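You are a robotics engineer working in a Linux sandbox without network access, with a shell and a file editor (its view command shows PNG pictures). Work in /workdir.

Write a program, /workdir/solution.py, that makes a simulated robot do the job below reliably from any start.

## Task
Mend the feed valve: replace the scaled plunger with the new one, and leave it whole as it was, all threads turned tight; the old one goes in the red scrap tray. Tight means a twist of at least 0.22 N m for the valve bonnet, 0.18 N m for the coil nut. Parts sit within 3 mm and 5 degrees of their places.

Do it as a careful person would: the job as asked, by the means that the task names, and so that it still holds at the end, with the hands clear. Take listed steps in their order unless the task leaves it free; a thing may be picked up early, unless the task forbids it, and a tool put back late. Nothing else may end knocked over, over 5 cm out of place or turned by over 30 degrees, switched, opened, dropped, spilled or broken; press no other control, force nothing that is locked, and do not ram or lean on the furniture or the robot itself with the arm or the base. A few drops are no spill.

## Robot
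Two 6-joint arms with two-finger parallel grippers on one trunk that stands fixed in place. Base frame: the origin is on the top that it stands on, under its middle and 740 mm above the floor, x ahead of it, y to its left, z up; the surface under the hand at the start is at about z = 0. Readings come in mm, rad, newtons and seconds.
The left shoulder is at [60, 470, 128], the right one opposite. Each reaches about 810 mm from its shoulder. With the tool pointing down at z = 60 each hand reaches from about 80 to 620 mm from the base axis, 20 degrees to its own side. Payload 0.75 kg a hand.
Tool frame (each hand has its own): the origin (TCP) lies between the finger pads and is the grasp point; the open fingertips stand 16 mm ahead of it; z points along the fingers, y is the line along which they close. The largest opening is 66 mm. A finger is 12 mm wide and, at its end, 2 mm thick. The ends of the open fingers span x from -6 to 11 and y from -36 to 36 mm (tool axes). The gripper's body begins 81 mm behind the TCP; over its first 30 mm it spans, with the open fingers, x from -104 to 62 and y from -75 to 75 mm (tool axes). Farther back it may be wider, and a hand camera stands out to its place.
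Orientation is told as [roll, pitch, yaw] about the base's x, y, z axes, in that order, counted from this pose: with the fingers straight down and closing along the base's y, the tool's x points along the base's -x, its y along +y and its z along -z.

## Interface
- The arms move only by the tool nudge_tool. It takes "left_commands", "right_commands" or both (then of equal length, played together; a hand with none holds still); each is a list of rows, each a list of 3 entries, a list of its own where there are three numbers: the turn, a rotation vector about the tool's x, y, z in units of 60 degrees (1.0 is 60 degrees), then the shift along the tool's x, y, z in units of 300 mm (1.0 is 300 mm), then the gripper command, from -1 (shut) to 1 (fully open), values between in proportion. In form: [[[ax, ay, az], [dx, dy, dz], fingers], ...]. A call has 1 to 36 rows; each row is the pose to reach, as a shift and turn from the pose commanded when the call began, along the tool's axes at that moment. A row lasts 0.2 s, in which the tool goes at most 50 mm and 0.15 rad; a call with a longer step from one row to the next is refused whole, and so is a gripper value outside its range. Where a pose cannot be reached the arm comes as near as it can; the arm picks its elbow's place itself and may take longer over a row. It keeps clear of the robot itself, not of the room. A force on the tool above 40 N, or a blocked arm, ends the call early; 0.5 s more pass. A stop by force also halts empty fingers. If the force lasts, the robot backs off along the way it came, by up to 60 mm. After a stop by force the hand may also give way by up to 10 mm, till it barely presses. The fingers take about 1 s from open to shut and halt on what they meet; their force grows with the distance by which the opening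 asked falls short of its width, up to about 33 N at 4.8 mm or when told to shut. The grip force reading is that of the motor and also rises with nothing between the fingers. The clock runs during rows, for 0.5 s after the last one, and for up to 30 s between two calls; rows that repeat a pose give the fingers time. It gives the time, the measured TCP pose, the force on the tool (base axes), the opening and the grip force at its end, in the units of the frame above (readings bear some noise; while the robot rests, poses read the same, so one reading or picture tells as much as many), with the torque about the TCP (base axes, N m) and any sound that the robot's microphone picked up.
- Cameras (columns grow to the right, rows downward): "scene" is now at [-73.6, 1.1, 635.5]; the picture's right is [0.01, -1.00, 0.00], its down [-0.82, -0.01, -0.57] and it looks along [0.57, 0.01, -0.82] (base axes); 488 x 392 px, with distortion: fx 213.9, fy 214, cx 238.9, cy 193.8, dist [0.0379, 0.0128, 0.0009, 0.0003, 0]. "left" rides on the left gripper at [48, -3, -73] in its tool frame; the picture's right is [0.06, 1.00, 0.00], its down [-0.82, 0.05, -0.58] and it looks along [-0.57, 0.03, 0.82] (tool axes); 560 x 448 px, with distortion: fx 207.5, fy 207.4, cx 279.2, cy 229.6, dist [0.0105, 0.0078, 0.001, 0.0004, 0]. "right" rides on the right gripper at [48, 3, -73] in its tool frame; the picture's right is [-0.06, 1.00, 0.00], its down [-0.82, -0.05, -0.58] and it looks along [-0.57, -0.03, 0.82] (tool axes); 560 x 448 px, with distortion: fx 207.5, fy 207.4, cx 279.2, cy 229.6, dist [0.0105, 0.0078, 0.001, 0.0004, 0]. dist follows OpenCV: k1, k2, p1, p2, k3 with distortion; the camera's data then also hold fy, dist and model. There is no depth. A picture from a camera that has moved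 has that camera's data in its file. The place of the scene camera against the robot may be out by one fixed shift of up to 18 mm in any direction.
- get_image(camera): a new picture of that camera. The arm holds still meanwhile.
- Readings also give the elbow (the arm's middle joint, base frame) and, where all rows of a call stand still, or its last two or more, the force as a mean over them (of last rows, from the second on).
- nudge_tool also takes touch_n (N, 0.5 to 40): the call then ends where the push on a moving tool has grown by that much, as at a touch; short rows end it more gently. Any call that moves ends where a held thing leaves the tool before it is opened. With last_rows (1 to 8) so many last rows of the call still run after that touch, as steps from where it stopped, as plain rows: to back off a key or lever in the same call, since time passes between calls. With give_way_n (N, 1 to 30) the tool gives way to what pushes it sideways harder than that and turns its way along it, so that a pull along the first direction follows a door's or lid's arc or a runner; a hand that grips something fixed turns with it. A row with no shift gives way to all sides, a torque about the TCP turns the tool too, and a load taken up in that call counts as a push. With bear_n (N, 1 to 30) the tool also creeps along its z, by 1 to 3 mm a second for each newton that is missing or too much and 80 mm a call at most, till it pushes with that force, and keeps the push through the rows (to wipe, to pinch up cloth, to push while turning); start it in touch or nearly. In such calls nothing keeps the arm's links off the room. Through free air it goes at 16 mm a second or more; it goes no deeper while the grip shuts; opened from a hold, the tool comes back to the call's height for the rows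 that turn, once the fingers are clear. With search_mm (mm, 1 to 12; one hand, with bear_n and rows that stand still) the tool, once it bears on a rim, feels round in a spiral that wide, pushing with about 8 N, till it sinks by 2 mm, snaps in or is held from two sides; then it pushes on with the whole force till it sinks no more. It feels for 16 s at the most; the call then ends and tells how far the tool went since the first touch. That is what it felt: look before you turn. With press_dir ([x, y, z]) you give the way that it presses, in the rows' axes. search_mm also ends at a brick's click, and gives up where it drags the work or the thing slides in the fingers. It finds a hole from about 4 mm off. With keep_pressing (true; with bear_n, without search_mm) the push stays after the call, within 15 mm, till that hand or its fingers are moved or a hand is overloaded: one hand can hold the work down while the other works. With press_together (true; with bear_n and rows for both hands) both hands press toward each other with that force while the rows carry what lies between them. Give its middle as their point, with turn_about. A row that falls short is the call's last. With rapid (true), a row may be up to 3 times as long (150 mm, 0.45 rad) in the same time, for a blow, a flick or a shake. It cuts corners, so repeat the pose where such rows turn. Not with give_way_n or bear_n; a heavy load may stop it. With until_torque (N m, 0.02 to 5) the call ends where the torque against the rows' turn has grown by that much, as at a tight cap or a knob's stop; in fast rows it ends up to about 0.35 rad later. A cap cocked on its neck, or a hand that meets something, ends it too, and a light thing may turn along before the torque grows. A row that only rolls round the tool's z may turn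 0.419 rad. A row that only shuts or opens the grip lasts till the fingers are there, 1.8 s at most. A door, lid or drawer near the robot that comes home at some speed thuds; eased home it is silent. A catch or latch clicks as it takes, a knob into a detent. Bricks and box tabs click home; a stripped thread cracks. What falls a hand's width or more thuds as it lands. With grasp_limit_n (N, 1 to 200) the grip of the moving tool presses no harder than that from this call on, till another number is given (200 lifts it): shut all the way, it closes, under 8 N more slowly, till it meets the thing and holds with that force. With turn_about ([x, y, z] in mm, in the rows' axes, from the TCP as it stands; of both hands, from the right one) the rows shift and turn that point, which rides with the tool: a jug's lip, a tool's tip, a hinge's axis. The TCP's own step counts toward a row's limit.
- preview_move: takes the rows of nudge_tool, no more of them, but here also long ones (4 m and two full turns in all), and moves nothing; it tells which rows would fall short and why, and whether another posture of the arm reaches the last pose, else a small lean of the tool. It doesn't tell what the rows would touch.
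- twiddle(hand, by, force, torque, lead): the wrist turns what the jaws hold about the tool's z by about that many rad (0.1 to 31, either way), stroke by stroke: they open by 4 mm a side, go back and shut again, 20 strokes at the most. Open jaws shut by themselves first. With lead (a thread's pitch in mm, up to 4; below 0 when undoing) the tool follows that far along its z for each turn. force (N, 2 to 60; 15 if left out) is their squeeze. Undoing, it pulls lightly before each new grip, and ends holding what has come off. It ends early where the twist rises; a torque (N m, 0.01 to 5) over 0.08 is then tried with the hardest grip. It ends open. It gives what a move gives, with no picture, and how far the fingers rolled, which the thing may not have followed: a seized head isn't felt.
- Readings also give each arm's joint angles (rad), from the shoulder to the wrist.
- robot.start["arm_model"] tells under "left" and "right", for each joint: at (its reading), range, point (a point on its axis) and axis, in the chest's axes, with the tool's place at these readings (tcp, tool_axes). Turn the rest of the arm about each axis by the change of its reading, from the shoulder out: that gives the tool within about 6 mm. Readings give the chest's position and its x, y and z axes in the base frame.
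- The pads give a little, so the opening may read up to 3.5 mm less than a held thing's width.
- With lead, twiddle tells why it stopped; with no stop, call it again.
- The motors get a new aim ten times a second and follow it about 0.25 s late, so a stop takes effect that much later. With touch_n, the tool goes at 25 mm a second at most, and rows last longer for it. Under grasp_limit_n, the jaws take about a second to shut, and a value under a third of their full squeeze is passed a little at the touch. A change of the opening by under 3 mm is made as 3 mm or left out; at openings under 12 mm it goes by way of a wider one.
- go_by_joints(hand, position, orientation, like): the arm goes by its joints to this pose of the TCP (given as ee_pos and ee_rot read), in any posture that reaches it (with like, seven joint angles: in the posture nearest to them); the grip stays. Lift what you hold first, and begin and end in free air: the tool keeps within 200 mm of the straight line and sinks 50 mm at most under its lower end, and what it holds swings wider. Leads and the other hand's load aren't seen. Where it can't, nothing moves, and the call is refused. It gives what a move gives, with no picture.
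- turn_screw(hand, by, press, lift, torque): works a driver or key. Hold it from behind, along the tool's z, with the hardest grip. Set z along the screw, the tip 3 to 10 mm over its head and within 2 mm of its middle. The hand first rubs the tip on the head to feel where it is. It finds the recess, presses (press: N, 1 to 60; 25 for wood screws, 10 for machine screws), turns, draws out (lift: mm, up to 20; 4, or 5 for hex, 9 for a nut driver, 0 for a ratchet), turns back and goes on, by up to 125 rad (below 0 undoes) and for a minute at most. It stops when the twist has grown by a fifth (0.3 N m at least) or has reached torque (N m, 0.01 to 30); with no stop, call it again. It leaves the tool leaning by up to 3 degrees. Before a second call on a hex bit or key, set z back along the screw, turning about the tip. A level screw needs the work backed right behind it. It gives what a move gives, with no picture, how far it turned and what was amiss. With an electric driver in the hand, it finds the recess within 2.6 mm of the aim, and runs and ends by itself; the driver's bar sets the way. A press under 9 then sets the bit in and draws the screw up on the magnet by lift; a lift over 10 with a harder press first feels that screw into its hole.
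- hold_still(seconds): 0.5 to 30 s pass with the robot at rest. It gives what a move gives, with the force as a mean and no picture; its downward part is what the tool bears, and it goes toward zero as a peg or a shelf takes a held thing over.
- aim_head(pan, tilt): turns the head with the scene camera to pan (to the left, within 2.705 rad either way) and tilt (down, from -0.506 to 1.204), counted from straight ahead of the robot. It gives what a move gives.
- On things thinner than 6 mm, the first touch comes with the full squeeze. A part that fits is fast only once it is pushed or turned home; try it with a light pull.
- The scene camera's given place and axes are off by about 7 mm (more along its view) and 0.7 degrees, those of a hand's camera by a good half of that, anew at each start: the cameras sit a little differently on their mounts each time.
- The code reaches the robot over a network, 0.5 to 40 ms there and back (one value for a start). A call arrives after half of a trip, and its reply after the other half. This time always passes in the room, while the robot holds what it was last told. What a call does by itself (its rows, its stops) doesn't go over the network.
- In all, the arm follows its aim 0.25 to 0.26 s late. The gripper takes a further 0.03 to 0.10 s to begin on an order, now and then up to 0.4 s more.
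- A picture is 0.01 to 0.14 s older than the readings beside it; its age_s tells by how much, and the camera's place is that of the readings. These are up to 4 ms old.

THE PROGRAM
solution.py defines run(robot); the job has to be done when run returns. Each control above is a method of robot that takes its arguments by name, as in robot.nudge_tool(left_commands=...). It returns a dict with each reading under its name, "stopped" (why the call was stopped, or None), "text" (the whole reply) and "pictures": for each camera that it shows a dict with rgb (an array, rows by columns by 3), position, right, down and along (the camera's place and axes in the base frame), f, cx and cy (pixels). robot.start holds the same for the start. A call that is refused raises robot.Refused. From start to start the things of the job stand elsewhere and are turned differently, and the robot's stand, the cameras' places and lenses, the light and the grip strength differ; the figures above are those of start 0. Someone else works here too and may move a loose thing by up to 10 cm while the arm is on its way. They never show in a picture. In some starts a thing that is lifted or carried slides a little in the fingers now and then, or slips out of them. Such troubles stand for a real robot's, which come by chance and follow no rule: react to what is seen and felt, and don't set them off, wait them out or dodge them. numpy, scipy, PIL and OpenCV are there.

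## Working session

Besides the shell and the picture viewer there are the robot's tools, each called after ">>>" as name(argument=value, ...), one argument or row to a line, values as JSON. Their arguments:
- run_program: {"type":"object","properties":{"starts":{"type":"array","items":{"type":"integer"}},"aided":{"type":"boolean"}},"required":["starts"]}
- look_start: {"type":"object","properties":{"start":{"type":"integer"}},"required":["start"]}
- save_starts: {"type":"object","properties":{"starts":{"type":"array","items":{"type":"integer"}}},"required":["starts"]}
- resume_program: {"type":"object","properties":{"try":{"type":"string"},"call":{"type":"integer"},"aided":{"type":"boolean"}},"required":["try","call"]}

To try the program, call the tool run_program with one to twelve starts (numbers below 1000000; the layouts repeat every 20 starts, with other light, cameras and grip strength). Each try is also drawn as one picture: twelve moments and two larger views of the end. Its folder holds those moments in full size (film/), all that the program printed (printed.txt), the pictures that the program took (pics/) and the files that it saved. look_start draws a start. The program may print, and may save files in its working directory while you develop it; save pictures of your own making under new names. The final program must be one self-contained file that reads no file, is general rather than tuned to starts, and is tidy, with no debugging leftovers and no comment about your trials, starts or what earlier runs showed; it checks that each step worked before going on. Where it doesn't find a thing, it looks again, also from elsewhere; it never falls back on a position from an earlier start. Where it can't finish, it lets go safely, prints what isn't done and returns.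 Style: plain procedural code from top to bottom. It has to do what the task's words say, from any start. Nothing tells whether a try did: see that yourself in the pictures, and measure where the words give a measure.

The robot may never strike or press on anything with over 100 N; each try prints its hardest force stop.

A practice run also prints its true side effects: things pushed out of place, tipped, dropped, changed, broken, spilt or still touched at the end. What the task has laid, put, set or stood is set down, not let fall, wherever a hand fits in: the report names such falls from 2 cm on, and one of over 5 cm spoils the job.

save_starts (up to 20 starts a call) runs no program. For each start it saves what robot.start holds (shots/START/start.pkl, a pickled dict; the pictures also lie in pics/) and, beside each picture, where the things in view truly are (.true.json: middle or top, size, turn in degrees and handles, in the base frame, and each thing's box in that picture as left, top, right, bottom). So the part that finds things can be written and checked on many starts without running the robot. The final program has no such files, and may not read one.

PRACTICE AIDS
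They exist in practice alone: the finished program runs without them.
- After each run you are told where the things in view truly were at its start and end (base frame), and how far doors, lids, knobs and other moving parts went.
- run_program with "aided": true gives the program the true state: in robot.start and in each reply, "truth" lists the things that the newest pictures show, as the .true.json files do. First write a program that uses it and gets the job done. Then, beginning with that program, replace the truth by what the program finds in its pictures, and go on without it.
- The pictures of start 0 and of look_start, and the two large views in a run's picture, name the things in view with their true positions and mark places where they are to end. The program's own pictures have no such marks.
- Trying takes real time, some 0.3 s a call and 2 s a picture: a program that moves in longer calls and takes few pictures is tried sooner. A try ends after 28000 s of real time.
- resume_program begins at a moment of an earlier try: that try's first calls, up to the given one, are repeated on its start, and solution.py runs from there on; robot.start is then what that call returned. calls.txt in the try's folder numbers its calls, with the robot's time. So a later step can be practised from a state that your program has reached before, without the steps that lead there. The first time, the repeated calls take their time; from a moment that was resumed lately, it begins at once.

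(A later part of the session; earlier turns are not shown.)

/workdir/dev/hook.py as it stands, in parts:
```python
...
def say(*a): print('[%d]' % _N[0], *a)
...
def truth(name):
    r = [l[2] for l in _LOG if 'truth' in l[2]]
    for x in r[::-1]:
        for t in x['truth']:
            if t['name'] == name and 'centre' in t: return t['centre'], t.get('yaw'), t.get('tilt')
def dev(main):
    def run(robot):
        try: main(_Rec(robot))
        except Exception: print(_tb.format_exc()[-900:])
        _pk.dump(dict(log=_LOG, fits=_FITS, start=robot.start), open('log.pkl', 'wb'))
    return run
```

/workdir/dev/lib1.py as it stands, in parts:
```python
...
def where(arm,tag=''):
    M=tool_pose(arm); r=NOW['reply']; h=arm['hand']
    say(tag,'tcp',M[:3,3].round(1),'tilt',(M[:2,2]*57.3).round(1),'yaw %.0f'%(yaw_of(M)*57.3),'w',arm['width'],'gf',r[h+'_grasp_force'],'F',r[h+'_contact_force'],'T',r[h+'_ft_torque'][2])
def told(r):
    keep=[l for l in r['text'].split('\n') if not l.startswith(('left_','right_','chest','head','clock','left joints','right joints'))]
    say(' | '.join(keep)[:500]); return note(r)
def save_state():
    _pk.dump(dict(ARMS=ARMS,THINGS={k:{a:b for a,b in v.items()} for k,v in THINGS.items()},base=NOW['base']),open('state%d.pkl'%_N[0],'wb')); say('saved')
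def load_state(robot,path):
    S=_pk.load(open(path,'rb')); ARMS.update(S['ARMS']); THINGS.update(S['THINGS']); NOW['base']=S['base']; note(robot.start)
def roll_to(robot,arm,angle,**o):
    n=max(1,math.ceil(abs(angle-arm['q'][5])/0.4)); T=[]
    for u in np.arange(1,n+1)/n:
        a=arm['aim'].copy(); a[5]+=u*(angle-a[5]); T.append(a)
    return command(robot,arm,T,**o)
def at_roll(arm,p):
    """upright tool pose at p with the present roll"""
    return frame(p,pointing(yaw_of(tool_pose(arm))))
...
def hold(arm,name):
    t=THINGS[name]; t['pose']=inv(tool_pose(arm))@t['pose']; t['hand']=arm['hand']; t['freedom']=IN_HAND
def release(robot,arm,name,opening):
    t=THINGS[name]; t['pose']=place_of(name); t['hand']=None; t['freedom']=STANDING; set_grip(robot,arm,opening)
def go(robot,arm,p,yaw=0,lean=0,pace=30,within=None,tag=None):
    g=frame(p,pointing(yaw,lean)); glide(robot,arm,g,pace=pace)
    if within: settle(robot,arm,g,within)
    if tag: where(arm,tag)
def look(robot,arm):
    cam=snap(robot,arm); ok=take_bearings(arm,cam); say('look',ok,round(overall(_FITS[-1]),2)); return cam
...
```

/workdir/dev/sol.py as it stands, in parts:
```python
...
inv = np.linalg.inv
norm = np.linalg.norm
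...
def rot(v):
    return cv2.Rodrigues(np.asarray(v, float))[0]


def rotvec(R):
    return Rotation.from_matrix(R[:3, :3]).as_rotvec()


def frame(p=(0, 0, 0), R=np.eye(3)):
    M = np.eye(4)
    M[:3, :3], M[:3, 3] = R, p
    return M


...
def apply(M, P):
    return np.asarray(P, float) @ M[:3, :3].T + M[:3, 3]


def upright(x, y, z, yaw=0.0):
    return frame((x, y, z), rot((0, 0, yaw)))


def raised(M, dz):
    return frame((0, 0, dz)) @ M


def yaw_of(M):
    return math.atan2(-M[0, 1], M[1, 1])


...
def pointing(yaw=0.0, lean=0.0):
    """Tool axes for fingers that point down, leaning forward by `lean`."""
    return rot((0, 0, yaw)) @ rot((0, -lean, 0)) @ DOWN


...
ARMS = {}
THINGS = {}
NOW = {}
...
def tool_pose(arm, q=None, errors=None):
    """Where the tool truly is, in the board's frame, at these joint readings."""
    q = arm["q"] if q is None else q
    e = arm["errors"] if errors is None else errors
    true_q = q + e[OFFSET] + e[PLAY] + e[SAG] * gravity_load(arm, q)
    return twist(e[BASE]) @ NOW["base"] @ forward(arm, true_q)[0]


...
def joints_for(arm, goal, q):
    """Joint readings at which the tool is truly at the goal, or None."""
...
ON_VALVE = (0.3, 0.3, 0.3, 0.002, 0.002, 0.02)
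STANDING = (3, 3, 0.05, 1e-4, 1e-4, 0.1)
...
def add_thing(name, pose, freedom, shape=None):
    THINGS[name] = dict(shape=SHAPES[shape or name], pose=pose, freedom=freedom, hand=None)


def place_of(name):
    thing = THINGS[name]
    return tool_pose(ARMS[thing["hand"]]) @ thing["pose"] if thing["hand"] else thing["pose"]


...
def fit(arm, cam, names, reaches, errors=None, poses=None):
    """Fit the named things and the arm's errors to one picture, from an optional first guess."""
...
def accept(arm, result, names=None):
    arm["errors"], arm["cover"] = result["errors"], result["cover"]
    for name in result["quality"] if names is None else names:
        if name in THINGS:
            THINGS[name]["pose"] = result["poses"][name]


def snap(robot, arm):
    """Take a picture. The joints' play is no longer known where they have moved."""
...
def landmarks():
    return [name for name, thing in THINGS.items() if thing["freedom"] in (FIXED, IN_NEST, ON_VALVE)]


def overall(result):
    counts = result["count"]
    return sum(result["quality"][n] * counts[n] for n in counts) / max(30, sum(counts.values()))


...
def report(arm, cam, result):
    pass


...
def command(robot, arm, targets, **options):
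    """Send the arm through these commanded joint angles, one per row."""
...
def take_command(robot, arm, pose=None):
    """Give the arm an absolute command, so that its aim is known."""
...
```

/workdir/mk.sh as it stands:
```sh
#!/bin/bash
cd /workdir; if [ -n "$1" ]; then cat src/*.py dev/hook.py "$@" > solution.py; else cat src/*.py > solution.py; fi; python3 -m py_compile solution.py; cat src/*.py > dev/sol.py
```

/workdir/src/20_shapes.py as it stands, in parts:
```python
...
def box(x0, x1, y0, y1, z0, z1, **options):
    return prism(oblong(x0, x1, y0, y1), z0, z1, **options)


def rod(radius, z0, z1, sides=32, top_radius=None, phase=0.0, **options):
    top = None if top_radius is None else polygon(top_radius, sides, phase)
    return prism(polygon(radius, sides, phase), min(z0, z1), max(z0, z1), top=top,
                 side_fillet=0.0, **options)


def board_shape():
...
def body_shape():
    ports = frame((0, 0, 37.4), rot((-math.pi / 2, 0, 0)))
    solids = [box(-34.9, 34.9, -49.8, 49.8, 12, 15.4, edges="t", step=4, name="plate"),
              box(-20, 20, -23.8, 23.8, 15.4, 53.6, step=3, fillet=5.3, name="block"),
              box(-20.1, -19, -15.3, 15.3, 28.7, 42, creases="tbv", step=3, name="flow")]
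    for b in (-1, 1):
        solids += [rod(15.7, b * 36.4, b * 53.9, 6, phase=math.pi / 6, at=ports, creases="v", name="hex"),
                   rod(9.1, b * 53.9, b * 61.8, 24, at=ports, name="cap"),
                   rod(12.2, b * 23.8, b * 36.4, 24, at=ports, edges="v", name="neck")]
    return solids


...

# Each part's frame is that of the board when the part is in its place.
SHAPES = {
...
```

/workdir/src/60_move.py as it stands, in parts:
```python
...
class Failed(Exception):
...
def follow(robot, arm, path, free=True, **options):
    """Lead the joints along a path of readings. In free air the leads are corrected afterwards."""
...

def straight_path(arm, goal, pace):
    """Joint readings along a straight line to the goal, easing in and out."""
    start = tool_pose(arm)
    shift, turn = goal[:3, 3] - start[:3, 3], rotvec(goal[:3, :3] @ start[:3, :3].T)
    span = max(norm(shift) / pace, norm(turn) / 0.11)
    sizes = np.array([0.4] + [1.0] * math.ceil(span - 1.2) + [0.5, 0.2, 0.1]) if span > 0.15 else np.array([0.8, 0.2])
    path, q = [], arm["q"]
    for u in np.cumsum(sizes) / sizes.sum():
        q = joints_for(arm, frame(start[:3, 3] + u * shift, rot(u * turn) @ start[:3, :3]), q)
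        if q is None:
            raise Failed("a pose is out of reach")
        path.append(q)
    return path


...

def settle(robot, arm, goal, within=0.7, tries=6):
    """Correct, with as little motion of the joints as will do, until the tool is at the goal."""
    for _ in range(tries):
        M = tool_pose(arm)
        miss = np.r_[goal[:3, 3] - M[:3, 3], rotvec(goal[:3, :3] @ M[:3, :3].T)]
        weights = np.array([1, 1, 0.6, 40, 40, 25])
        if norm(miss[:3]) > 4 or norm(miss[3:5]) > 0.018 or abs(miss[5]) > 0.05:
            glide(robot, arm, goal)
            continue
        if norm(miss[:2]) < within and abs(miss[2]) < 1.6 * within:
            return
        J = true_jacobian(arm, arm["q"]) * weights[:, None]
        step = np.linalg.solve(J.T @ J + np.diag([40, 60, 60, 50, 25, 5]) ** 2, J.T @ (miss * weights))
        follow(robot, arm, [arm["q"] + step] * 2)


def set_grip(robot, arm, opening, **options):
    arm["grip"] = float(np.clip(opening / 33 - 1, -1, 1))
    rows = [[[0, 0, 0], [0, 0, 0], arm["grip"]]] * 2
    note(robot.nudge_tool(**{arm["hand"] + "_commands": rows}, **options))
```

View /tmp/m.png

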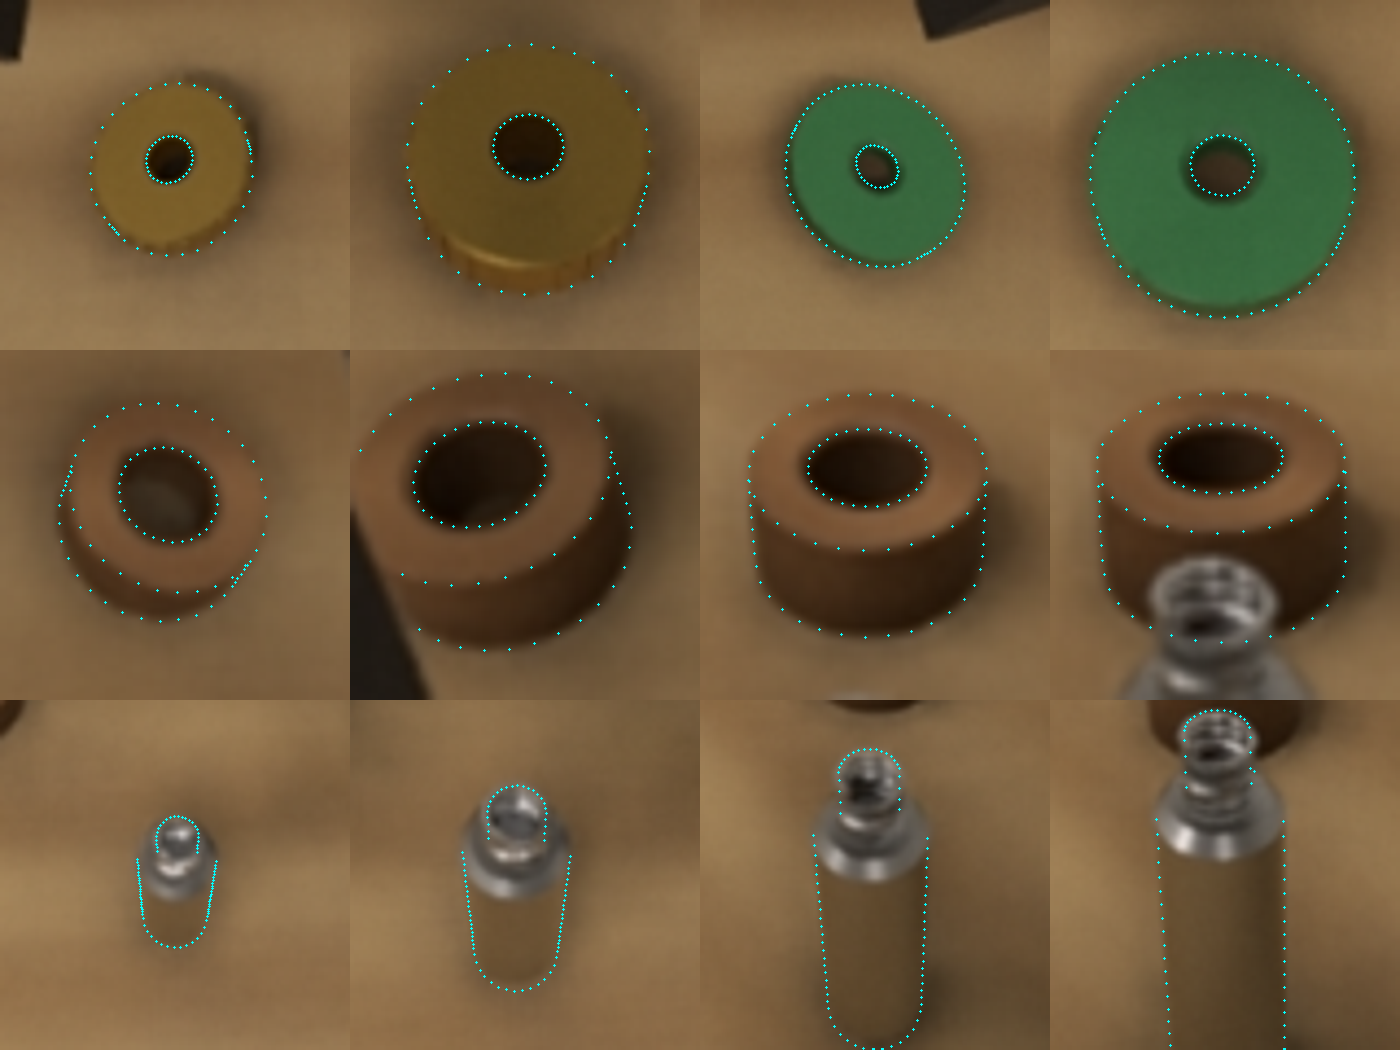

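```bash
cd /workdir && python3 - <<'E'
s=open('/workdir/src/20_shapes.py').read()
i=s.index("# Each part's frame")
s=s[:i]+'''def hole(radius, z):
    return rod(radius, z - 0.1, z + 0.1, 20, edges="t", creases="t")


def plunger_shape():
    return [rod(6.9, 58.5, 100, 24, creases="t"), rod(6.9, 100, 101.5, 24, top_radius=5.5, edges=""),
            rod(3.5, 101.5, 110.5, 16, edges="tv")]


# Each part's frame is that of the board when the part is in its place.
SHAPES = {
    "board": board_shape(),
    "body": body_shape(),
    "bonnet": [rod(21.2, 58, 78.8, 48, edges="tv"), rod(9.95, 78.8, 118, edges="v", step=3),
               rod(9.95, 118, 120.6, top_radius=8, edges="t"), rod(3.9, 120.6, 143.7, 20, edges="tv", creases="t")],
    "coil": [box(-22.1, 22.1, -21.9, 21.9, 78.6, 121.8, fillet=0.5, side_fillet=4.6),
             box(-22.2, -21, -15.4, 15.4, 88.2, 111.5, creases="tbv", step=3)],
    "washer": [rod(17.95, 121.8, 129.4, 48, fillet=0.5)],
    "nut": [rod(14.15, 133.4, 143.5, 40, fillet=0.5), hole(4.1, 143.5)],
    "old plunger": plunger_shape(),
    "new plunger": plunger_shape(),
}


'''
s=s.replace('''creases="tbv", step=3, name="flow")]''','''creases="tbv", step=3, name="flow"),
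              rod(20.5, 53, 58, edges=""), rod(14.8, 58, 73.5, edges="tv", creases="t"), hole(9.0, 73.5)]''')
open('/workdir/src/20_shapes.py','w').write(s)
s=open('/workdir/src/60_move.py').read()
i=s.index("def straight_path"); j=s.index("def settle")
s=s[:i]+'''def straight_path(arm, q, goal, pace):
    """Joint readings along a straight line to the goal, easing in and out."""
    start = tool_pose(arm, q)
    shift, turn = goal[:3, 3] - start[:3, 3], rotvec(goal[:3, :3] @ start[:3, :3].T)
    span = max(norm(shift) / pace, norm(turn) / 0.1)
    sizes = np.array([0.4] + [1.0] * math.ceil(span - 1.2) + [0.5, 0.2, 0.1]) if span > 0.15 else np.array([0.8, 0.2])
    path = []
    for u in np.cumsum(sizes) / sizes.sum():
        q = joints_for(arm, frame(start[:3, 3] + u * shift, rot(u * turn) @ start[:3, :3]), q)
        if q is None:
            raise Failed("a pose is out of reach")
        path.append(q)
    return path


def glide(robot, arm, *goals, pace=30.0, free=True, **options):
    path = [arm["q"]]
    for goal in goals:
        path += straight_path(arm, path[-1], goal, pace)
    return follow(robot, arm, path[1:], free, **options)


'''+s[j:]
open('/workdir/src/60_move.py','w').write(s)
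E
cat >> dev/lib1.py <<'E'
PARTS={'nut':dict(bottom=129.7,width=28.3,grip=149.5,off=0,entry=145,t='coil nut'),
 'washer':dict(bottom=121.8,width=36,grip=139.7,off=3,entry=145,t='coil washer'),
 'coil':dict(bottom=78.6,width=44,grip=103,off=4,entry=145,t='valve coil'),
 'bonnet':dict(bottom=58,width=43,grip=79,off=0,entry=111,t='valve bonnet'),
 'new plunger':dict(bottom=58.5,width=14,grip=99,off=4,entry=74,t='new plunger')}
def see(robot,arm,name):
    cam=snap(robot,arm); names=[n for n in landmarks() if n!=name]+[name]
    P0=THINGS[name]['pose']; r=fit(arm,cam,names,(3,2,1.5,1,1)); report(arm,cam,r); accept(arm,r)
    say('see',name,'q %.2f %.2f'%(r['quality'][name],overall(r)),'moved',apply(THINGS[name]['pose'],(0,0,PARTS[name]['grip']))-apply(P0,(0,0,PARTS[name]['grip'])),'turn',rotvec(inv(P0)@THINGS[name]['pose'])*57.3)
def grasp_pose(name,R):
    P=PARTS[name]; return frame(apply(THINGS[name]['pose'],(0,0,P['grip']))-R[:,0]*P['off'],R)
def pick(robot,arm,name,R):
    P=PARTS[name]; set_grip(robot,arm,min(66,P['width']+20))
    M=tool_pose(arm); g=grasp_pose(name,R); H=165
    glide(robot,arm,raised(M,max(0,H-M[2,3])),raised(g,H-g[2,3]),raised(g,50)); see(robot,arm,name)
    glide(robot,arm,grasp_pose(name,R),pace=12); see(robot,arm,name); settle(robot,arm,grasp_pose(name,R),0.8)
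    set_grip(robot,arm,0); where(arm,'shut'); hold(arm,name); see(robot,arm,name)
def carry_pose(arm,name,dz):
    """tool pose that puts the held part upright, dz above its place"""
    H=THINGS[name]['pose']; M=tool_pose(arm); P=M@H
    return THINGS['body']['pose']@upright(0,0,dz,0 if name=='coil' else yaw_of(P))@inv(H)
def part_at(arm,name,tag=''):
    P=place_of(name); b=PARTS[name]['bottom']; say(tag,name,'bottom',apply(P,(0,0,b)).round(1),'tilt',(P[:2,2]*57.3).round(1),'F',NOW['reply'][arm['hand']+'_contact_force'])
def insert(robot,arm,name,rest=0):
    P=PARTS[name]; up=P['entry']+4-P['bottom']
    g=carry_pose(arm,name,max(up+6,110-P['bottom'])); M=tool_pose(arm)
    glide(robot,arm,raised(M,g[2,3]-M[2,3]),g); see(robot,arm,name)
    glide(robot,arm,carry_pose(arm,name,up),pace=8); settle(robot,arm,carry_pose(arm,name,up),.7); see(robot,arm,name); settle(robot,arm,carry_pose(arm,name,up),.6); part_at(arm,name,'hover')
    snap(robot,arm); say(truth(P['t']))
    glide(robot,arm,carry_pose(arm,name,max(up-14,rest-2)),pace=2,free=False); part_at(arm,name,'in')
    glide(robot,arm,carry_pose(arm,name,rest-2),pace=4,free=False); part_at(arm,name,'down'); snap(robot,arm); say(truth(P['t']))
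def let_go(robot,arm,name):
    release(robot,arm,name,PARTS[name]['width']+12); THINGS[name]['freedom']=ON_VALVE
    M=tool_pose(arm); glide(robot,arm,raised(M,165-M[2,3]),pace=15); snap(robot,arm); say(truth(PARTS[name]['t']))
def stand(name,x,y,yaw=0): add_thing(name,upright(x,y,12-PARTS[name]['bottom'],yaw),STANDING)
E
cat > dev/exp3.py <<'E'
def main(robot):
    load_state(robot,'/workdir/runs/016_start0/state60.pkl'); arm=ARMS['right']; L=ARMS['left']
    THINGS['body']['shape']=SHAPES['body']
    stand('new plunger',-84,-217); stand('bonnet',53,-301); stand('coil',-62,-300); stand('washer',58,-210); stand('nut',61,-130)
    pick(robot,arm,'new plunger',pointing()); insert(robot,arm,'new plunger'); let_go(robot,arm,'new plunger'); del THINGS['new plunger']
    pick(robot,arm,'bonnet',pointing()); insert(robot,arm,'bonnet',6)
    save_state()
run=dev(main)
E
./mk.sh dev/lib1.py dev/exp3.py; tail -1 runs/016_start0/calls.txt
```

```text
317 396.2 s get_image
```

>>> resume_program(
  try="016_start0",
  call=317,
  aided=true,
)

```text
start 0: the program ran to its end; ended at 454 s after 48 calls; force stops 0; side effects: feed bonnet is still touched; picture: runs/017_start0/film.png
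truly, at the start (base frame, mm): new plunger middle [271.0, -237.0, 38.0], turned 171.0 degrees; valve coil middle [360.0, -20.0, 101.0], turned -90.0 degrees; coil washer middle [355.0, -20.0, 126.0], turned -90.0 degrees; valve bonnet middle [355.0, -20.0, 102.0], turned -90.0 degrees; coil nut middle [355.0, -20.0, 137.0], turned -90.0 degrees; red scrap tray top [405.0, 190.0, 16.0], turned -180.0 degrees; feed valve body middle [355.0, -20.0, 43.0], turned -90.0 degrees; valve kit board middle [355.0, -20.0, 14.0], turned -90.0 degrees; red scrap tray middle [405.0, 190.0, 26.0], turned -90.0 degrees; valve leaflet middle [643.0, 209.0, 133.0], turned -89.0 degrees; red plug middle [224.0, 438.0, 7.0], turned -90.0 degrees
truly, at the end (base frame, mm): valve coil middle [297.0, -320.0, 34.0], turned -90.0 degrees; coil washer middle [413.0, -230.0, 16.0], turned -82.0 degrees; valve bonnet middle [356.0, -20.0, 108.0], turned -174.0 degrees; coil nut middle [416.0, -150.0, 19.0], turned 131.0 degrees; scaled plunger middle [407.0, 192.0, 42.0], turned -85.0 degrees; feed valve body middle [356.0, -20.0, 43.0], turned -90.0 degrees; valve kit board middle [355.0, -20.0, 14.0], turned -90.0 degrees; red scrap tray middle [407.0, 190.0, 26.0], turned -90.0 degrees; valve leaflet middle [643.0, 209.0, 133.0], turned -89.0 degrees; red plug middle [224.0, 438.0, 7.0], turned -90.0 degrees; red lead middle [381.0, 451.0, 3.0]; red plug middle [224.0, 462.0, 7.0], turned -90.0 degrees; yellow plug middle [224.0, 485.0, 7.0], turned -90.0 degrees; yellow lead middle [381.0, 498.0, 3.0]; yellow plug middle [224.0, 509.0, 7.0], turned -90.0 degrees; green plug middle [224.0, 532.0, 7.0], turned -90.0 degrees
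[3] see new plunger q 0.47 0.55 moved [-0.09 -0.6  -0.  ] turn [-0.   -0.   -0.33]
[5] see new plunger q 0.43 0.52 moved [-0.1   0.27  0.  ] turn [-0.    0.    0.05]
[7] shut tcp [ -80.9 -217.5   52.2] tilt [-0.  -0.2] yaw -0 w 12.8 gf 32.2 F [-0.8, -2.2, 2.1] T 0.07
[8] see new plunger q 0.51 0.56 moved [-0.29 -0.56  0.54] turn [ 0.42  0.13 -0.03]
[10] see new plunger q 0.78 0.76 moved [-0.23 -0.12  0.39] turn [ 0.06 -0.7   0.09]
[14] see new plunger q 0.81 0.72 moved [-0.1  -0.09  0.23] turn [-0.16 -0.21  0.02]
[17] hover new plunger bottom [ 0.7 -0.5 77.9] tilt [-0.   0.1] F [2.4, 2.7, -0.5]
[18] ([355.0, -20.0, 105.0], 171.0, 1)
[19] in new plunger bottom [ 0.7  0.2 66.4] tilt [ 0.1 -0.2] F [7.8, 10.4, 1.5]
[20] down new plunger bottom [ 1.  -0.3 58. ] tilt [-0.1 -0. ] F [3.8, 5.0, 2.5]
[21] ([355.0, -20.0, 85.0], 171.0, 1)
[24] ([355.0, -20.0, 84.0], 171.0, 0)
[27] see bonnet q 0.64 0.72 moved [-0.83 -0.05  0.  ] turn [ 0.   -0.    0.76]
[29] see bonnet q 0.64 0.67 moved [ 0.11 -0.2   0.  ] turn [-0.    0.    0.04]
[30] shut tcp [  51.1 -301.2   31.8] tilt [-0.1 -0.1] yaw -0 w 41.8 gf 33.3 F [-0.9, -1.0, 3.0] T -0.05
[31] see bonnet q 0.59 0.64 moved [-0.06 -0.36 -0.81] turn [-0.07  0.09  0.09]
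[33] see bonnet q 0.71 0.71 moved [ 0.04 -0.04  0.03] turn [-0.09  0.08 -0.11]
[38] see bonnet q 0.73 0.73 moved [ 0.05 -0.1  -0.04] turn [-0.14  0.   -0.29]
[44] hover bonnet bottom [  1.   -1.2 114.6] tilt [0.4 0.5] F [2.0, 2.9, 0.5]
[45] ([357.0, -21.0, 157.0], -175.0, 0)
[46] in bonnet bottom [  1.   -0.3 100.2] tilt [0.1 0.2] F [8.1, 11.6, 0.3]
[47] down bonnet bottom [-0.9 -0.2 64.6] tilt [ 0.1 -0.1] F [3.2, 3.9, 7.9]
[48] ([356.0, -20.0, 108.0], -174.0, 0)
[48] saved
```

```bash
cd /workdir && cat >> dev/lib1.py <<'E'
def roll_slow(robot,arm,angle,step,**o):
    n=max(1,math.ceil(abs(angle-arm['aim'][5])/step)); T=[]
    for u in np.arange(1,n+1)/n:
        a=arm['aim'].copy(); a[5]+=u*(angle-a[5]); T.append(a)
    return command(robot,arm,T,**o)
def tq(arm,tag=''):
    r=NOW['reply']; h=arm['hand']; say(tag,'roll %.3f lag %.3f T %.2f z %.1f w %.1f'%(arm['q'][5],arm['aim'][5]-arm['q'][5],r[h+'_ft_torque'][2],tool_pose(arm)[2,3],arm['width']),r[h+'_contact_force'])
def do_up(robot,arm,name,z,n,rise,step=0.2):
    for i in range(n):
        ok=roll_slow(robot,arm,2.6,step,until_torque=0.1); tq(arm); snap(robot,arm); say(truth(PARTS[name]['t']))
        if not ok: return
        set_grip(robot,arm,PARTS[name]['width']+10); roll_to(robot,arm,-2.6); z-=rise
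        settle(robot,arm,at_roll(arm,(0,0,z)),1.2,3); set_grip(robot,arm,0)
E
cat > dev/exp3.py <<'E'
def main(robot):
    load_state(robot,'/workdir/runs/017_start0/state48.pkl'); arm=ARMS['right']; L=ARMS['left']
    do_up(robot,arm,'bonnet',85,7,1.5)
    told(NOW['reply']); save_state()
    take_command(robot,arm); tq(arm,'relaxed')
    for k in range(30):
        roll_slow(robot,arm,arm['aim'][5]+0.02,0.1); tq(arm)
    snap(robot,arm); say(truth('valve bonnet'))
run=dev(main)
E
./mk.sh dev/lib1.py dev/exp3.py; tail -1 runs/017_start0/calls.txt
```

```text
365 453.7 s get_image
```

>>> resume_program(
  try="017_start0",
  call=365,
  aided=true,
)

```text
start 0: the program ran to its end; ended at 533 s after 58 calls; force stops 0; side effects: feed bonnet is still touched; picture: runs/018_start0/film.png
truly, at the start (base frame, mm): new plunger middle [271.0, -237.0, 38.0], turned 171.0 degrees; valve coil middle [360.0, -20.0, 101.0], turned -90.0 degrees; coil washer middle [355.0, -20.0, 126.0], turned -90.0 degrees; valve bonnet middle [355.0, -20.0, 102.0], turned -90.0 degrees; coil nut middle [355.0, -20.0, 137.0], turned -90.0 degrees; red scrap tray top [405.0, 190.0, 16.0], turned -180.0 degrees; feed valve body middle [355.0, -20.0, 43.0], turned -90.0 degrees; valve kit board middle [355.0, -20.0, 14.0], turned -90.0 degrees; red scrap tray middle [405.0, 190.0, 26.0], turned -90.0 degrees; valve leaflet middle [643.0, 209.0, 133.0], turned -89.0 degrees; red plug middle [224.0, 438.0, 7.0], turned -90.0 degrees
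truly, at the end (base frame, mm): valve coil middle [297.0, -319.0, 34.0], turned -90.0 degrees; coil washer middle [413.0, -230.0, 16.0], turned -82.0 degrees; valve bonnet middle [355.0, -19.0, 102.0], turned -177.0 degrees; coil nut middle [416.0, -150.0, 19.0], turned 131.0 degrees; scaled plunger middle [407.0, 192.0, 42.0], turned -85.0 degrees; red scrap tray top [407.0, 190.0, 16.0], turned -180.0 degrees; feed valve body middle [355.0, -20.0, 43.0], turned -91.0 degrees; valve kit board middle [355.0, -20.0, 14.0], turned -90.0 degrees; red scrap tray middle [407.0, 190.0, 26.0], turned -90.0 degrees; valve leaflet middle [643.0, 209.0, 133.0], turned -89.0 degrees; red plug middle [224.0, 438.0, 7.0], turned -90.0 degrees; red lead middle [381.0, 451.0, 3.0]; red plug middle [224.0, 462.0, 7.0], turned -90.0 degrees; yellow plug middle [224.0, 485.0, 7.0], turned -90.0 degrees; yellow lead middle [381.0, 498.0, 3.0]; yellow plug middle [224.0, 509.0, 7.0], turned -90.0 degrees
02.0], -74.0, 0)
  [25] STOPPED stopped in row 10 (right hand): the torque grew by the amount asked; the commanded pose is now the measured one
[25]  roll -1.073 lag 3.673 T -0.39 z 78.5 w 41.1 [1.7, 3.7, 1.5]
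[26] ([355.0, -20.0, 102.0], -166.0, 0)
[26] stopped in row 10 (right hand): the torque grew by the amount asked; the commanded pose is now the measured one
[26] saved
[27] relaxed roll -1.075 lag 0.002 T -0.15 z 78.5 w 41.1 [-5.8, -7.0, -0.8]
[28]  roll -1.068 lag 0.015 T 0.15 z 77.9 w 41.1 [-5.4, -8.0, -2.0]
[29]  roll -1.045 lag 0.012 T 0.44 z 77.9 w 41.1 [-0.2, 0.3, 0.9]
[30]  roll -1.030 lag 0.017 T 0.45 z 77.9 w 41.1 [-2.3, -4.1, 0.4]
[31]  roll -1.014 lag 0.021 T 0.52 z 77.9 w 41.1 [-4.7, -5.7, -1.1]
[32]  roll -0.988 lag 0.015 T 0.47 z 77.9 w 41.1 [-2.6, -4.1, -0.4]
[33]  roll -0.974 lag 0.021 T 0.50 z 77.9 w 41.1 [-2.7, -4.1, -0.2]
[34]  roll -0.946 lag 0.013 T 0.49 z 78.5 w 41.1 [-3.2, -5.9, -0.8]
[35]  roll -0.932 lag 0.019 T 0.50 z 78.5 w 41.1 [-3.9, -5.7, -1.4]
[36]  roll -0.913 lag 0.020 T 0.46 z 77.9 w 41.1 [-3.8, -6.4, -1.8]
[37]  roll -0.895 lag 0.022 T 0.49 z 77.9 w 41.1 [4.3, 4.0, -0.2]
[38]  roll -0.880 lag 0.027 T 0.70 z 77.9 w 41.1 [-2.8, -5.5, -1.1]
[39]  roll -0.862 lag 0.029 T 0.80 z 77.9 w 41.1 [1.4, -0.1, 0.4]
[40]  roll -0.845 lag 0.032 T 0.90 z 77.9 w 41.3 [3.9, 2.5, -0.7]
[41]  roll -0.826 lag 0.033 T 0.86 z 78.5 w 41.5 [4.9, 4.8, -0.8]
[42]  roll -0.808 lag 0.035 T 0.92 z 78.5 w 41.5 [5.4, 5.3, 0.7]
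[43]  roll -0.782 lag 0.029 T 0.82 z 77.9 w 41.7 [4.5, 3.8, 0.3]
[44]  roll -0.759 lag 0.026 T 0.77 z 77.9 w 41.8 [0.1, -1.5, -0.3]
[45]  roll -0.740 lag 0.027 T 0.76 z 77.9 w 41.8 [3.3, 1.9, 0.4]
[46]  roll -0.721 lag 0.028 T 0.70 z 77.9 w 42.0 [-0.6, -4.3, -0.1]
[47]  roll -0.696 lag 0.023 T 0.66 z 77.9 w 42.2 [-1.6, -3.7, -0.2]
[48]  roll -0.672 lag 0.019 T 0.66 z 77.9 w 42.2 [-4.9, -8.7, -0.9]
[49]  roll -0.658 lag 0.025 T 0.74 z 78.7 w 42.2 [6.8, 5.9, 3.5]
[50]  roll -0.627 lag 0.014 T 0.28 z 78.1 w 41.7 [-3.1, -4.8, 0.9]
[51]  roll -0.606 lag 0.013 T 0.37 z 78.1 w 41.5 [1.7, 0.4, 2.3]
[52]  roll -0.586 lag 0.013 T 0.46 z 77.5 w 41.3 [-0.1, -3.2, 0.2]
[53]  roll -0.564 lag 0.011 T 0.38 z 77.5 w 41.1 [-4.6, -8.5, 0.1]
[54]  roll -0.545 lag 0.012 T 0.37 z 78.1 w 41.0 [-4.9, -8.3, 0.2]
[55]  roll -0.536 lag 0.023 T 0.54 z 77.5 w 40.8 [-1.4, -5.2, 1.1]
[56]  roll -0.513 lag 0.020 T 0.57 z 77.6 w 40.6 [-1.5, -5.0, 3.7]
[57]  roll -0.497 lag 0.024 T 0.58 z 77.6 w 40.6 [-4.0, -7.8, 0.8]
[58] ([355.0, -19.0, 102.0], -177.0, 0)
```

```bash
cd /workdir && head -12 runs/018_start0/printed.txt; cat runs/018_start0/calls.txt | sed -n '366,395p' | tr '\n' ';'
```

```text
[1]  roll 2.583 lag 0.017 T 0.18 z 82.7 w 41.7 [1.6, 0.8, 2.8]
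[2] ([355.0, -20.0, 107.0], 96.0, 0)
[9]  roll 2.583 lag 0.017 T 0.16 z 82.7 w 41.3 [1.4, -0.5, 0.0]
[10] ([355.0, -21.0, 106.0], 161.0, 0)
[14]  roll 2.588 lag 0.012 T 0.16 z 80.0 w 41.1 [2.4, 0.4, 1.5]
[15] ([355.0, -20.0, 104.0], -136.0, 0)
[19]  roll 2.592 lag 0.008 T 0.12 z 77.8 w 41.1 [1.9, 1.4, 1.2]
[20] ([354.0, -20.0, 102.0], -74.0, 0)
  [25] STOPPED stopped in row 10 (right hand): the torque grew by the amount asked; the commanded pose is now the measured one
[25]  roll -1.073 lag 3.673 T -0.39 z 78.5 w 41.1 [1.7, 3.7, 1.5]
[26] ([355.0, -20.0, 102.0], -166.0, 0)
[26] stopped in row 10 (right hand): the torque grew by the amount asked; the commanded pose is now the measured one
366 457.4 s nudge_tool;367 457.4 s get_image;368 458.6 s nudge_tool;369 461.7 s nudge_tool;370 463.0 s nudge_tool;371 464.0 s nudge_tool;372 464.9 s nudge_tool;373 466.5 s nudge_tool;374 472.2 s nudge_tool;375 472.2 s get_image;376 473.4 s nudge_tool;377 476.5 s nudge_tool;378 477.9 s nudge_tool;379 485.2 s nudge_tool;380 485.2 s get_image;381 486.3 s nudge_tool;382 489.5 s nudge_tool;383 491.1 s nudge_tool;384 500.0 s nudge_tool;385 500.0 s get_image;386 501.2 s nudge_tool;387 504.4 s nudge_tool;388 505.3 s nudge_tool;389 506.6 s nudge_tool;390 510.2 s nudge_tool;391 510.2 s get_image;392 511.0 s go_by_joints;393 511.7 s nudge_tool;394 512.4 s nudge_tool;395 513.1 s nudge_tool;
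```

```bash
cd /workdir && cat > dev/exp3.py <<'E'
def main(robot):
    load_state(robot,'/workdir/runs/018_start0/state26.pkl'); arm=ARMS['right']; L=ARMS['left']
    arm['grip']=-1; take_command(robot,arm); tq(arm)
    ok=roll_slow(robot,arm,-1.7,0.2); tq(arm); snap(robot,arm); say(truth('valve bonnet')[1])
    ok=roll_slow(robot,arm,-0.5,0.04,until_torque=0.1); tq(arm); snap(robot,arm); say(truth('valve bonnet')[1])
    take_command(robot,arm); tq(arm,'relaxed')
    for k in range(12):
        roll_slow(robot,arm,arm['aim'][5]+0.02,0.1); snap(robot,arm); tq(arm,truth('valve bonnet')[1])
    for k in range(16):
        roll_slow(robot,arm,arm['aim'][5]-0.03,0.1); snap(robot,arm); tq(arm,truth('valve bonnet')[1])
run=dev(main)
E
./mk.sh dev/lib1.py dev/exp3.py; python3 - <<'E'
import pickle
L=pickle.load(open('/workdir/runs/018_start0/log.pkl','rb'))
print({k for l in L['log'] for k in l[2]})
E
```

```text
{'text', 'right_ee_rot', 'left_ft_torque', "right joints allow a turn about the tool's z of", 'taken', 'right_elbow', 'right_ft_torque', 'right_grasp_force', 'truth', 'chest position', 'head pan, tilt', 'right_mean force', 'right_grip_width', 'clock', 'left_ee_pos', 'stopped', 'left_ee_rot', 'left_mean force', 'right_contact_force', 'right_joint angles', 'left_grasp_force', 'left_grip_width', 'right_ee_pos', 'stopped in row 10 (right hand)', 'chest axes', 'left_elbow', 'left_joint angles', 'left_contact_force'}
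```

>>> resume_program(
  try="018_start0",
  call=389,
  aided=true,
)

```text
start 0: the program ran to its end; ended at 536 s after 62 calls; force stops 0; side effects: feed bonnet is still touched; picture: runs/019_start0/film.png
truly, at the start (base frame, mm): new plunger middle [271.0, -237.0, 38.0], turned 171.0 degrees; valve coil middle [360.0, -20.0, 101.0], turned -90.0 degrees; coil washer middle [355.0, -20.0, 126.0], turned -90.0 degrees; valve bonnet middle [355.0, -20.0, 102.0], turned -90.0 degrees; coil nut middle [355.0, -20.0, 137.0], turned -90.0 degrees; red scrap tray top [405.0, 190.0, 16.0], turned -180.0 degrees; feed valve body middle [355.0, -20.0, 43.0], turned -90.0 degrees; valve kit board middle [355.0, -20.0, 14.0], turned -90.0 degrees; red scrap tray middle [405.0, 190.0, 26.0], turned -90.0 degrees; valve leaflet middle [643.0, 209.0, 133.0], turned -89.0 degrees; red plug middle [224.0, 438.0, 7.0], turned -90.0 degrees
truly, at the end (base frame, mm): valve coil middle [297.0, -320.0, 34.0], turned -90.0 degrees; coil washer middle [413.0, -230.0, 16.0], turned -82.0 degrees; valve bonnet middle [355.0, -20.0, 102.0], turned -154.0 degrees; coil nut middle [416.0, -150.0, 19.0], turned 131.0 degrees; scaled plunger middle [407.0, 192.0, 42.0], turned -85.0 degrees; red scrap tray top [407.0, 189.0, 16.0], turned -180.0 degrees; feed valve body middle [355.0, -20.0, 43.0], turned -89.0 degrees; valve kit board middle [355.0, -20.0, 14.0], turned -90.0 degrees; red scrap tray middle [407.0, 189.0, 26.0], turned -90.0 degrees; valve leaflet middle [643.0, 209.0, 133.0], turned -89.0 degrees; red plug middle [224.0, 438.0, 7.0], turned -90.0 degrees; red lead middle [381.0, 451.0, 3.0]; red plug middle [224.0, 462.0, 7.0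], turned -90.0 degrees; yellow plug middle [224.0, 485.0, 7.0], turned -90.0 degrees; yellow lead middle [381.0, 498.0, 3.0]; yellow plug middle [224.0, 509.0, 7.0], turned -90.0 degrees
[1]  roll -2.594 lag 0.000 T 0.04 z 77.9 w 41.7 [-2.9, -3.1, -1.2]
[2]  roll -1.705 lag 0.005 T 0.11 z 77.9 w 41.7 [0.0, 0.3, 0.1]
[3] -125.0
  [4] STOPPED stopped in row 18 (right hand): the torque grew by the amount asked; the commanded pose is now the measured one
[4]  roll -1.047 lag 0.547 T -0.12 z 77.9 w 41.7 [1.1, 3.0, 1.8]
[5] -163.0
[6] relaxed roll -1.047 lag 0.000 T 0.00 z 77.9 w 41.5 [-2.6, -3.5, -0.2]
[8] -163.0 roll -1.044 lag 0.017 T 0.40 z 78.0 w 41.5 [-0.5, -2.0, -0.8]
[10] -164.0 roll -1.025 lag 0.018 T 0.40 z 78.0 w 41.5 [0.2, -1.4, 1.0]
[12] -165.0 roll -1.007 lag 0.020 T 0.42 z 78.0 w 41.5 [-0.3, -0.4, 0.2]
[14] -167.0 roll -0.988 lag 0.021 T 0.47 z 78.0 w 41.5 [-0.2, -1.0, -0.3]
[16] -168.0 roll -0.969 lag 0.022 T 0.46 z 78.0 w 41.5 [0.9, -1.5, 0.1]
[18] -169.0 roll -0.944 lag 0.017 T 0.45 z 78.0 w 41.5 [1.2, -0.2, -0.6]
[20] -170.0 roll -0.927 lag 0.020 T 0.48 z 78.1 w 41.5 [0.4, -0.5, 0.0]
[22] -171.0 roll -0.906 lag 0.019 T 0.48 z 78.1 w 41.5 [0.6, -1.3, 0.0]
[24] -172.0 roll -0.888 lag 0.021 T 0.51 z 78.1 w 41.5 [0.0, -1.8, -0.6]
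[26] -173.0 roll -0.869 lag 0.022 T 0.49 z 78.7 w 41.5 [0.4, -1.4, 0.4]
[28] -175.0 roll -0.843 lag 0.016 T 0.50 z 78.7 w 41.5 [0.4, -1.1, 0.6]
[30] -176.0 roll -0.826 lag 0.019 T 0.49 z 78.7 w 41.5 [0.4, -1.4, -0.3]
[32] -176.0 roll -0.827 lag -0.010 T -0.12 z 78.7 w 41.5 [-3.5, -2.8, 0.0]
[34] -176.0 roll -0.855 lag -0.012 T -0.23 z 78.7 w 41.3 [2.5, 4.3, 0.3]
[36] -176.0 roll -0.883 lag -0.014 T -0.34 z 78.9 w 41.3 [6.0, 9.6, 3.9]
[38] -175.0 roll -0.906 lag -0.021 T -0.52 z 78.9 w 41.1 [1.3, 1.5, 0.1]
[40] -173.0 roll -0.939 lag -0.018 T -0.48 z 78.9 w 41.1 [-5.5, -6.6, -1.4]
[42] -172.0 roll -0.962 lag -0.025 T -0.49 z 77.8 w 41.1 [-0.3, 1.4, -0.4]
[44] -170.0 roll -0.998 lag -0.019 T -0.46 z 78.9 w 41.1 [7.1, 10.7, 2.9]
[46] -168.0 roll -1.023 lag -0.024 T -0.51 z 78.9 w 41.1 [-5.9, -5.0, -1.6]
[48] -167.0 roll -1.058 lag -0.019 T -0.47 z 78.9 w 41.1 [-5.2, -5.8, -0.1]
[50] -165.0 roll -1.086 lag -0.021 T -0.50 z 78.9 w 41.1 [-0.8, 0.8, 0.7]
[52] -163.0 roll -1.119 lag -0.018 T -0.42 z 77.8 w 41.1 [-4.6, -5.5, -2.0]
[54] -161.0 roll -1.147 lag -0.020 T -0.35 z 77.8 w 41.1 [-1.0, 1.2, 0.3]
[56] -160.0 roll -1.176 lag -0.021 T -0.31 z 78.1 w 41.1 [-5.2, -6.0, -1.4]
[58] -158.0 roll -1.210 lag -0.017 T -0.31 z 78.1 w 41.1 [-5.2, -7.2, -0.5]
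[60] -156.0 roll -1.244 lag -0.013 T -0.29 z 78.9 w 41.1 [6.3, 9.8, 3.4]
[62] -154.0 roll -1.276 lag -0.011 T -0.27 z 78.9 w 41.1 [-4.0, -6.2, -0.3]
```

```bash
cd /workdir && cat > dev/exp3.py <<'E'
def main(robot):
    load_state(robot,'/workdir/runs/018_start0/state26.pkl'); arm=ARMS['right']; L=ARMS['left']
    set_grip(robot,arm,55); take_command(robot,arm); t=THINGS['bonnet']; t.update(hand=None,pose=THINGS['body']['pose'].copy(),freedom=ON_VALVE)
    roll_to(robot,arm,1.0); go(robot,arm,(0,0,170),pace=15); look(robot,arm)
    for n in ('coil','washer'):
        pick(robot,arm,n,pointing()); insert(robot,arm,n); let_go(robot,arm,n)
    pick(robot,arm,'nut',pointing()); insert(robot,arm,'nut',8); save_state()
    do_up(robot,arm,'nut',157,10,1.0)
    take_command(robot,arm); tq(arm,'relaxed')
    for k in range(22):
        roll_slow(robot,arm,arm['aim'][5]+0.03,0.1); snap(robot,arm); tq(arm,(truth('coil nut')[1],truth('valve coil')[1]))
run=dev(main)
E
./mk.sh dev/lib1.py dev/exp3.py; tail -1 runs/018_start0/calls.txt
```

```text
423 532.5 s get_image
```

>>> resume_program(
  try="018_start0",
  call=406,
  aided=true,
)

```text
start 0: the program ran to its end; ended at 737 s after 178 calls; force stops 0; side effects: feed nut is still touched; picture: runs/020_start0/film.png
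truly, at the start (base frame, mm): new plunger middle [271.0, -237.0, 38.0], turned 171.0 degrees; valve coil middle [360.0, -20.0, 101.0], turned -90.0 degrees; coil washer middle [355.0, -20.0, 126.0], turned -90.0 degrees; valve bonnet middle [355.0, -20.0, 102.0], turned -90.0 degrees; coil nut middle [355.0, -20.0, 137.0], turned -90.0 degrees; red scrap tray top [405.0, 190.0, 16.0], turned -180.0 degrees; feed valve body middle [355.0, -20.0, 43.0], turned -90.0 degrees; valve kit board middle [355.0, -20.0, 14.0], turned -90.0 degrees; red scrap tray middle [405.0, 190.0, 26.0], turned -90.0 degrees; valve leaflet middle [643.0, 209.0, 133.0], turned -89.0 degrees; red plug middle [224.0, 438.0, 7.0], turned -90.0 degrees
truly, at the end (base frame, mm): valve coil middle [359.0, -21.0, 101.0], turned -91.0 degrees; coil washer middle [354.0, -20.0, 126.0], turned -86.0 degrees; valve bonnet middle [355.0, -20.0, 102.0], turned -177.0 degrees; coil nut middle [355.0, -20.0, 137.0], turned 80.0 degrees; scaled plunger middle [407.0, 192.0, 42.0], turned -85.0 degrees; feed valve body middle [355.0, -20.0, 43.0], turned -91.0 degrees; valve kit board middle [355.0, -20.0, 14.0], turned -90.0 degrees; red scrap tray middle [407.0, 189.0, 26.0], turned -90.0 degrees; valve leaflet middle [643.0, 209.0, 133.0], turned -89.0 degrees; red plug middle [224.0, 438.0, 7.0], turned -90.0 degrees; red lead middle [381.0, 451.0, 3.0]; red plug middle [224.0, 462.0, 7.0], turned -90.0 degrees; yellow plug middle [224.0, 485.0, 7.0], turned -90.0 degrees; yellow lead middle [381.0, 498.0, 3.0]; yellow plug middle [224.0, 509.0, 7.0], turned -90.0 degrees; green plug middle [224.0, 532.0, 7.0], turned -90.0 degrees
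ag 0.010 T 0.06 z 152.5 w 26.7 [-6.2, -10.7, -0.2]
[109] ([355.0, -20.0, 140.0], -68.0, 0)
[114]  roll 2.590 lag 0.010 T 0.16 z 151.8 w 26.9 [-1.4, -1.5, -3.0]
[115] ([355.0, -21.0, 139.0], -6.0, 0)
[120]  roll 2.592 lag 0.008 T 0.12 z 147.7 w 26.9 [-0.7, -4.0, 1.5]
[121] ([355.0, -20.0, 138.0], 57.0, 0)
[126]  roll 2.587 lag 0.013 T 0.22 z 150.6 w 26.9 [8.3, 11.7, 3.1]
[127] ([355.0, -20.0, 137.0], 120.0, 0)
  [132] STOPPED stopped in row 4 (right hand): the torque grew by the amount asked; the commanded pose is now the measured one
[132]  roll -2.019 lag 4.619 T -0.31 z 147.1 w 26.2 [0.7, 2.5, 0.9]
[133] ([355.0, -20.0, 137.0], 99.0, 0)
[134] relaxed roll -2.023 lag 0.007 T 0.14 z 147.1 w 26.2 [-0.3, -0.4, -2.3]
[136] (98.0, -90.0) roll -2.004 lag 0.018 T 0.41 z 147.1 w 26.2 [2.5, 1.8, 0.0]
[138] (96.0, -90.0) roll -1.976 lag 0.020 T 0.40 z 147.1 w 26.2 [3.2, 3.3, 0.4]
[140] (95.0, -90.0) roll -1.946 lag 0.020 T 0.44 z 147.1 w 26.2 [3.1, 3.5, 1.0]
[142] (94.0, -90.0) roll -1.916 lag 0.020 T 0.44 z 147.1 w 26.2 [2.8, 2.8, -1.7]
[144] (92.0, -90.0) roll -1.887 lag 0.021 T 0.45 z 147.1 w 26.2 [2.1, 3.5, -0.1]
[146] (91.0, -90.0) roll -1.857 lag 0.021 T 0.46 z 147.1 w 26.2 [3.2, 4.0, 0.7]
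[148] (89.0, -90.0) roll -1.824 lag 0.018 T 0.48 z 146.8 w 26.2 [2.9, 3.8, 0.1]
[150] (88.0, -91.0) roll -1.796 lag 0.020 T 0.52 z 146.8 w 26.2 [3.5, 2.7, 0.6]
[152] (87.0, -91.0) roll -1.766 lag 0.020 T 0.53 z 146.8 w 26.2 [2.6, 4.6, 0.9]
[154] (86.0, -91.0) roll -1.738 lag 0.022 T 0.53 z 146.8 w 26.4 [3.5, 2.9, 0.2]
[156] (84.0, -91.0) roll -1.707 lag 0.021 T 0.59 z 146.8 w 26.4 [3.5, 2.3, 0.4]
[158] (83.0, -91.0) roll -1.681 lag 0.025 T 0.57 z 146.8 w 26.4 [3.4, 2.2, -0.5]
[160] (82.0, -91.0) roll -1.646 lag 0.020 T 0.59 z 146.8 w 26.4 [3.4, 4.4, 1.1]
[162] (82.0, -91.0) roll -1.618 lag 0.022 T 0.55 z 147.9 w 26.4 [8.6, 9.1, 4.0]
[164] (81.0, -91.0) roll -1.588 lag 0.022 T 0.55 z 147.3 w 26.5 [7.2, 9.1, 3.9]
[166] (81.0, -91.0) roll -1.557 lag 0.021 T 0.52 z 147.3 w 26.5 [3.2, 2.5, 0.8]
[168] (81.0, -91.0) roll -1.522 lag 0.016 T 0.50 z 147.2 w 26.5 [6.7, 7.8, 4.3]
[170] (80.0, -91.0) roll -1.492 lag 0.016 T 0.48 z 147.2 w 26.7 [-1.0, -5.0, -4.1]
[172] (80.0, -91.0) roll -1.457 lag 0.011 T 0.26 z 147.2 w 26.5 [-1.4, -4.5, -3.5]
[174] (80.0, -91.0) roll -1.426 lag 0.010 T 0.21 z 147.2 w 26.4 [5.2, 4.3, 3.4]
[176] (80.0, -91.0) roll -1.396 lag 0.010 T 0.27 z 147.2 w 26.4 [-1.1, -3.4, -2.2]
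[178] (80.0, -91.0) roll -1.368 lag 0.012 T 0.21 z 147.8 w 26.2 [-7.7, -12.1, -9.1]
```

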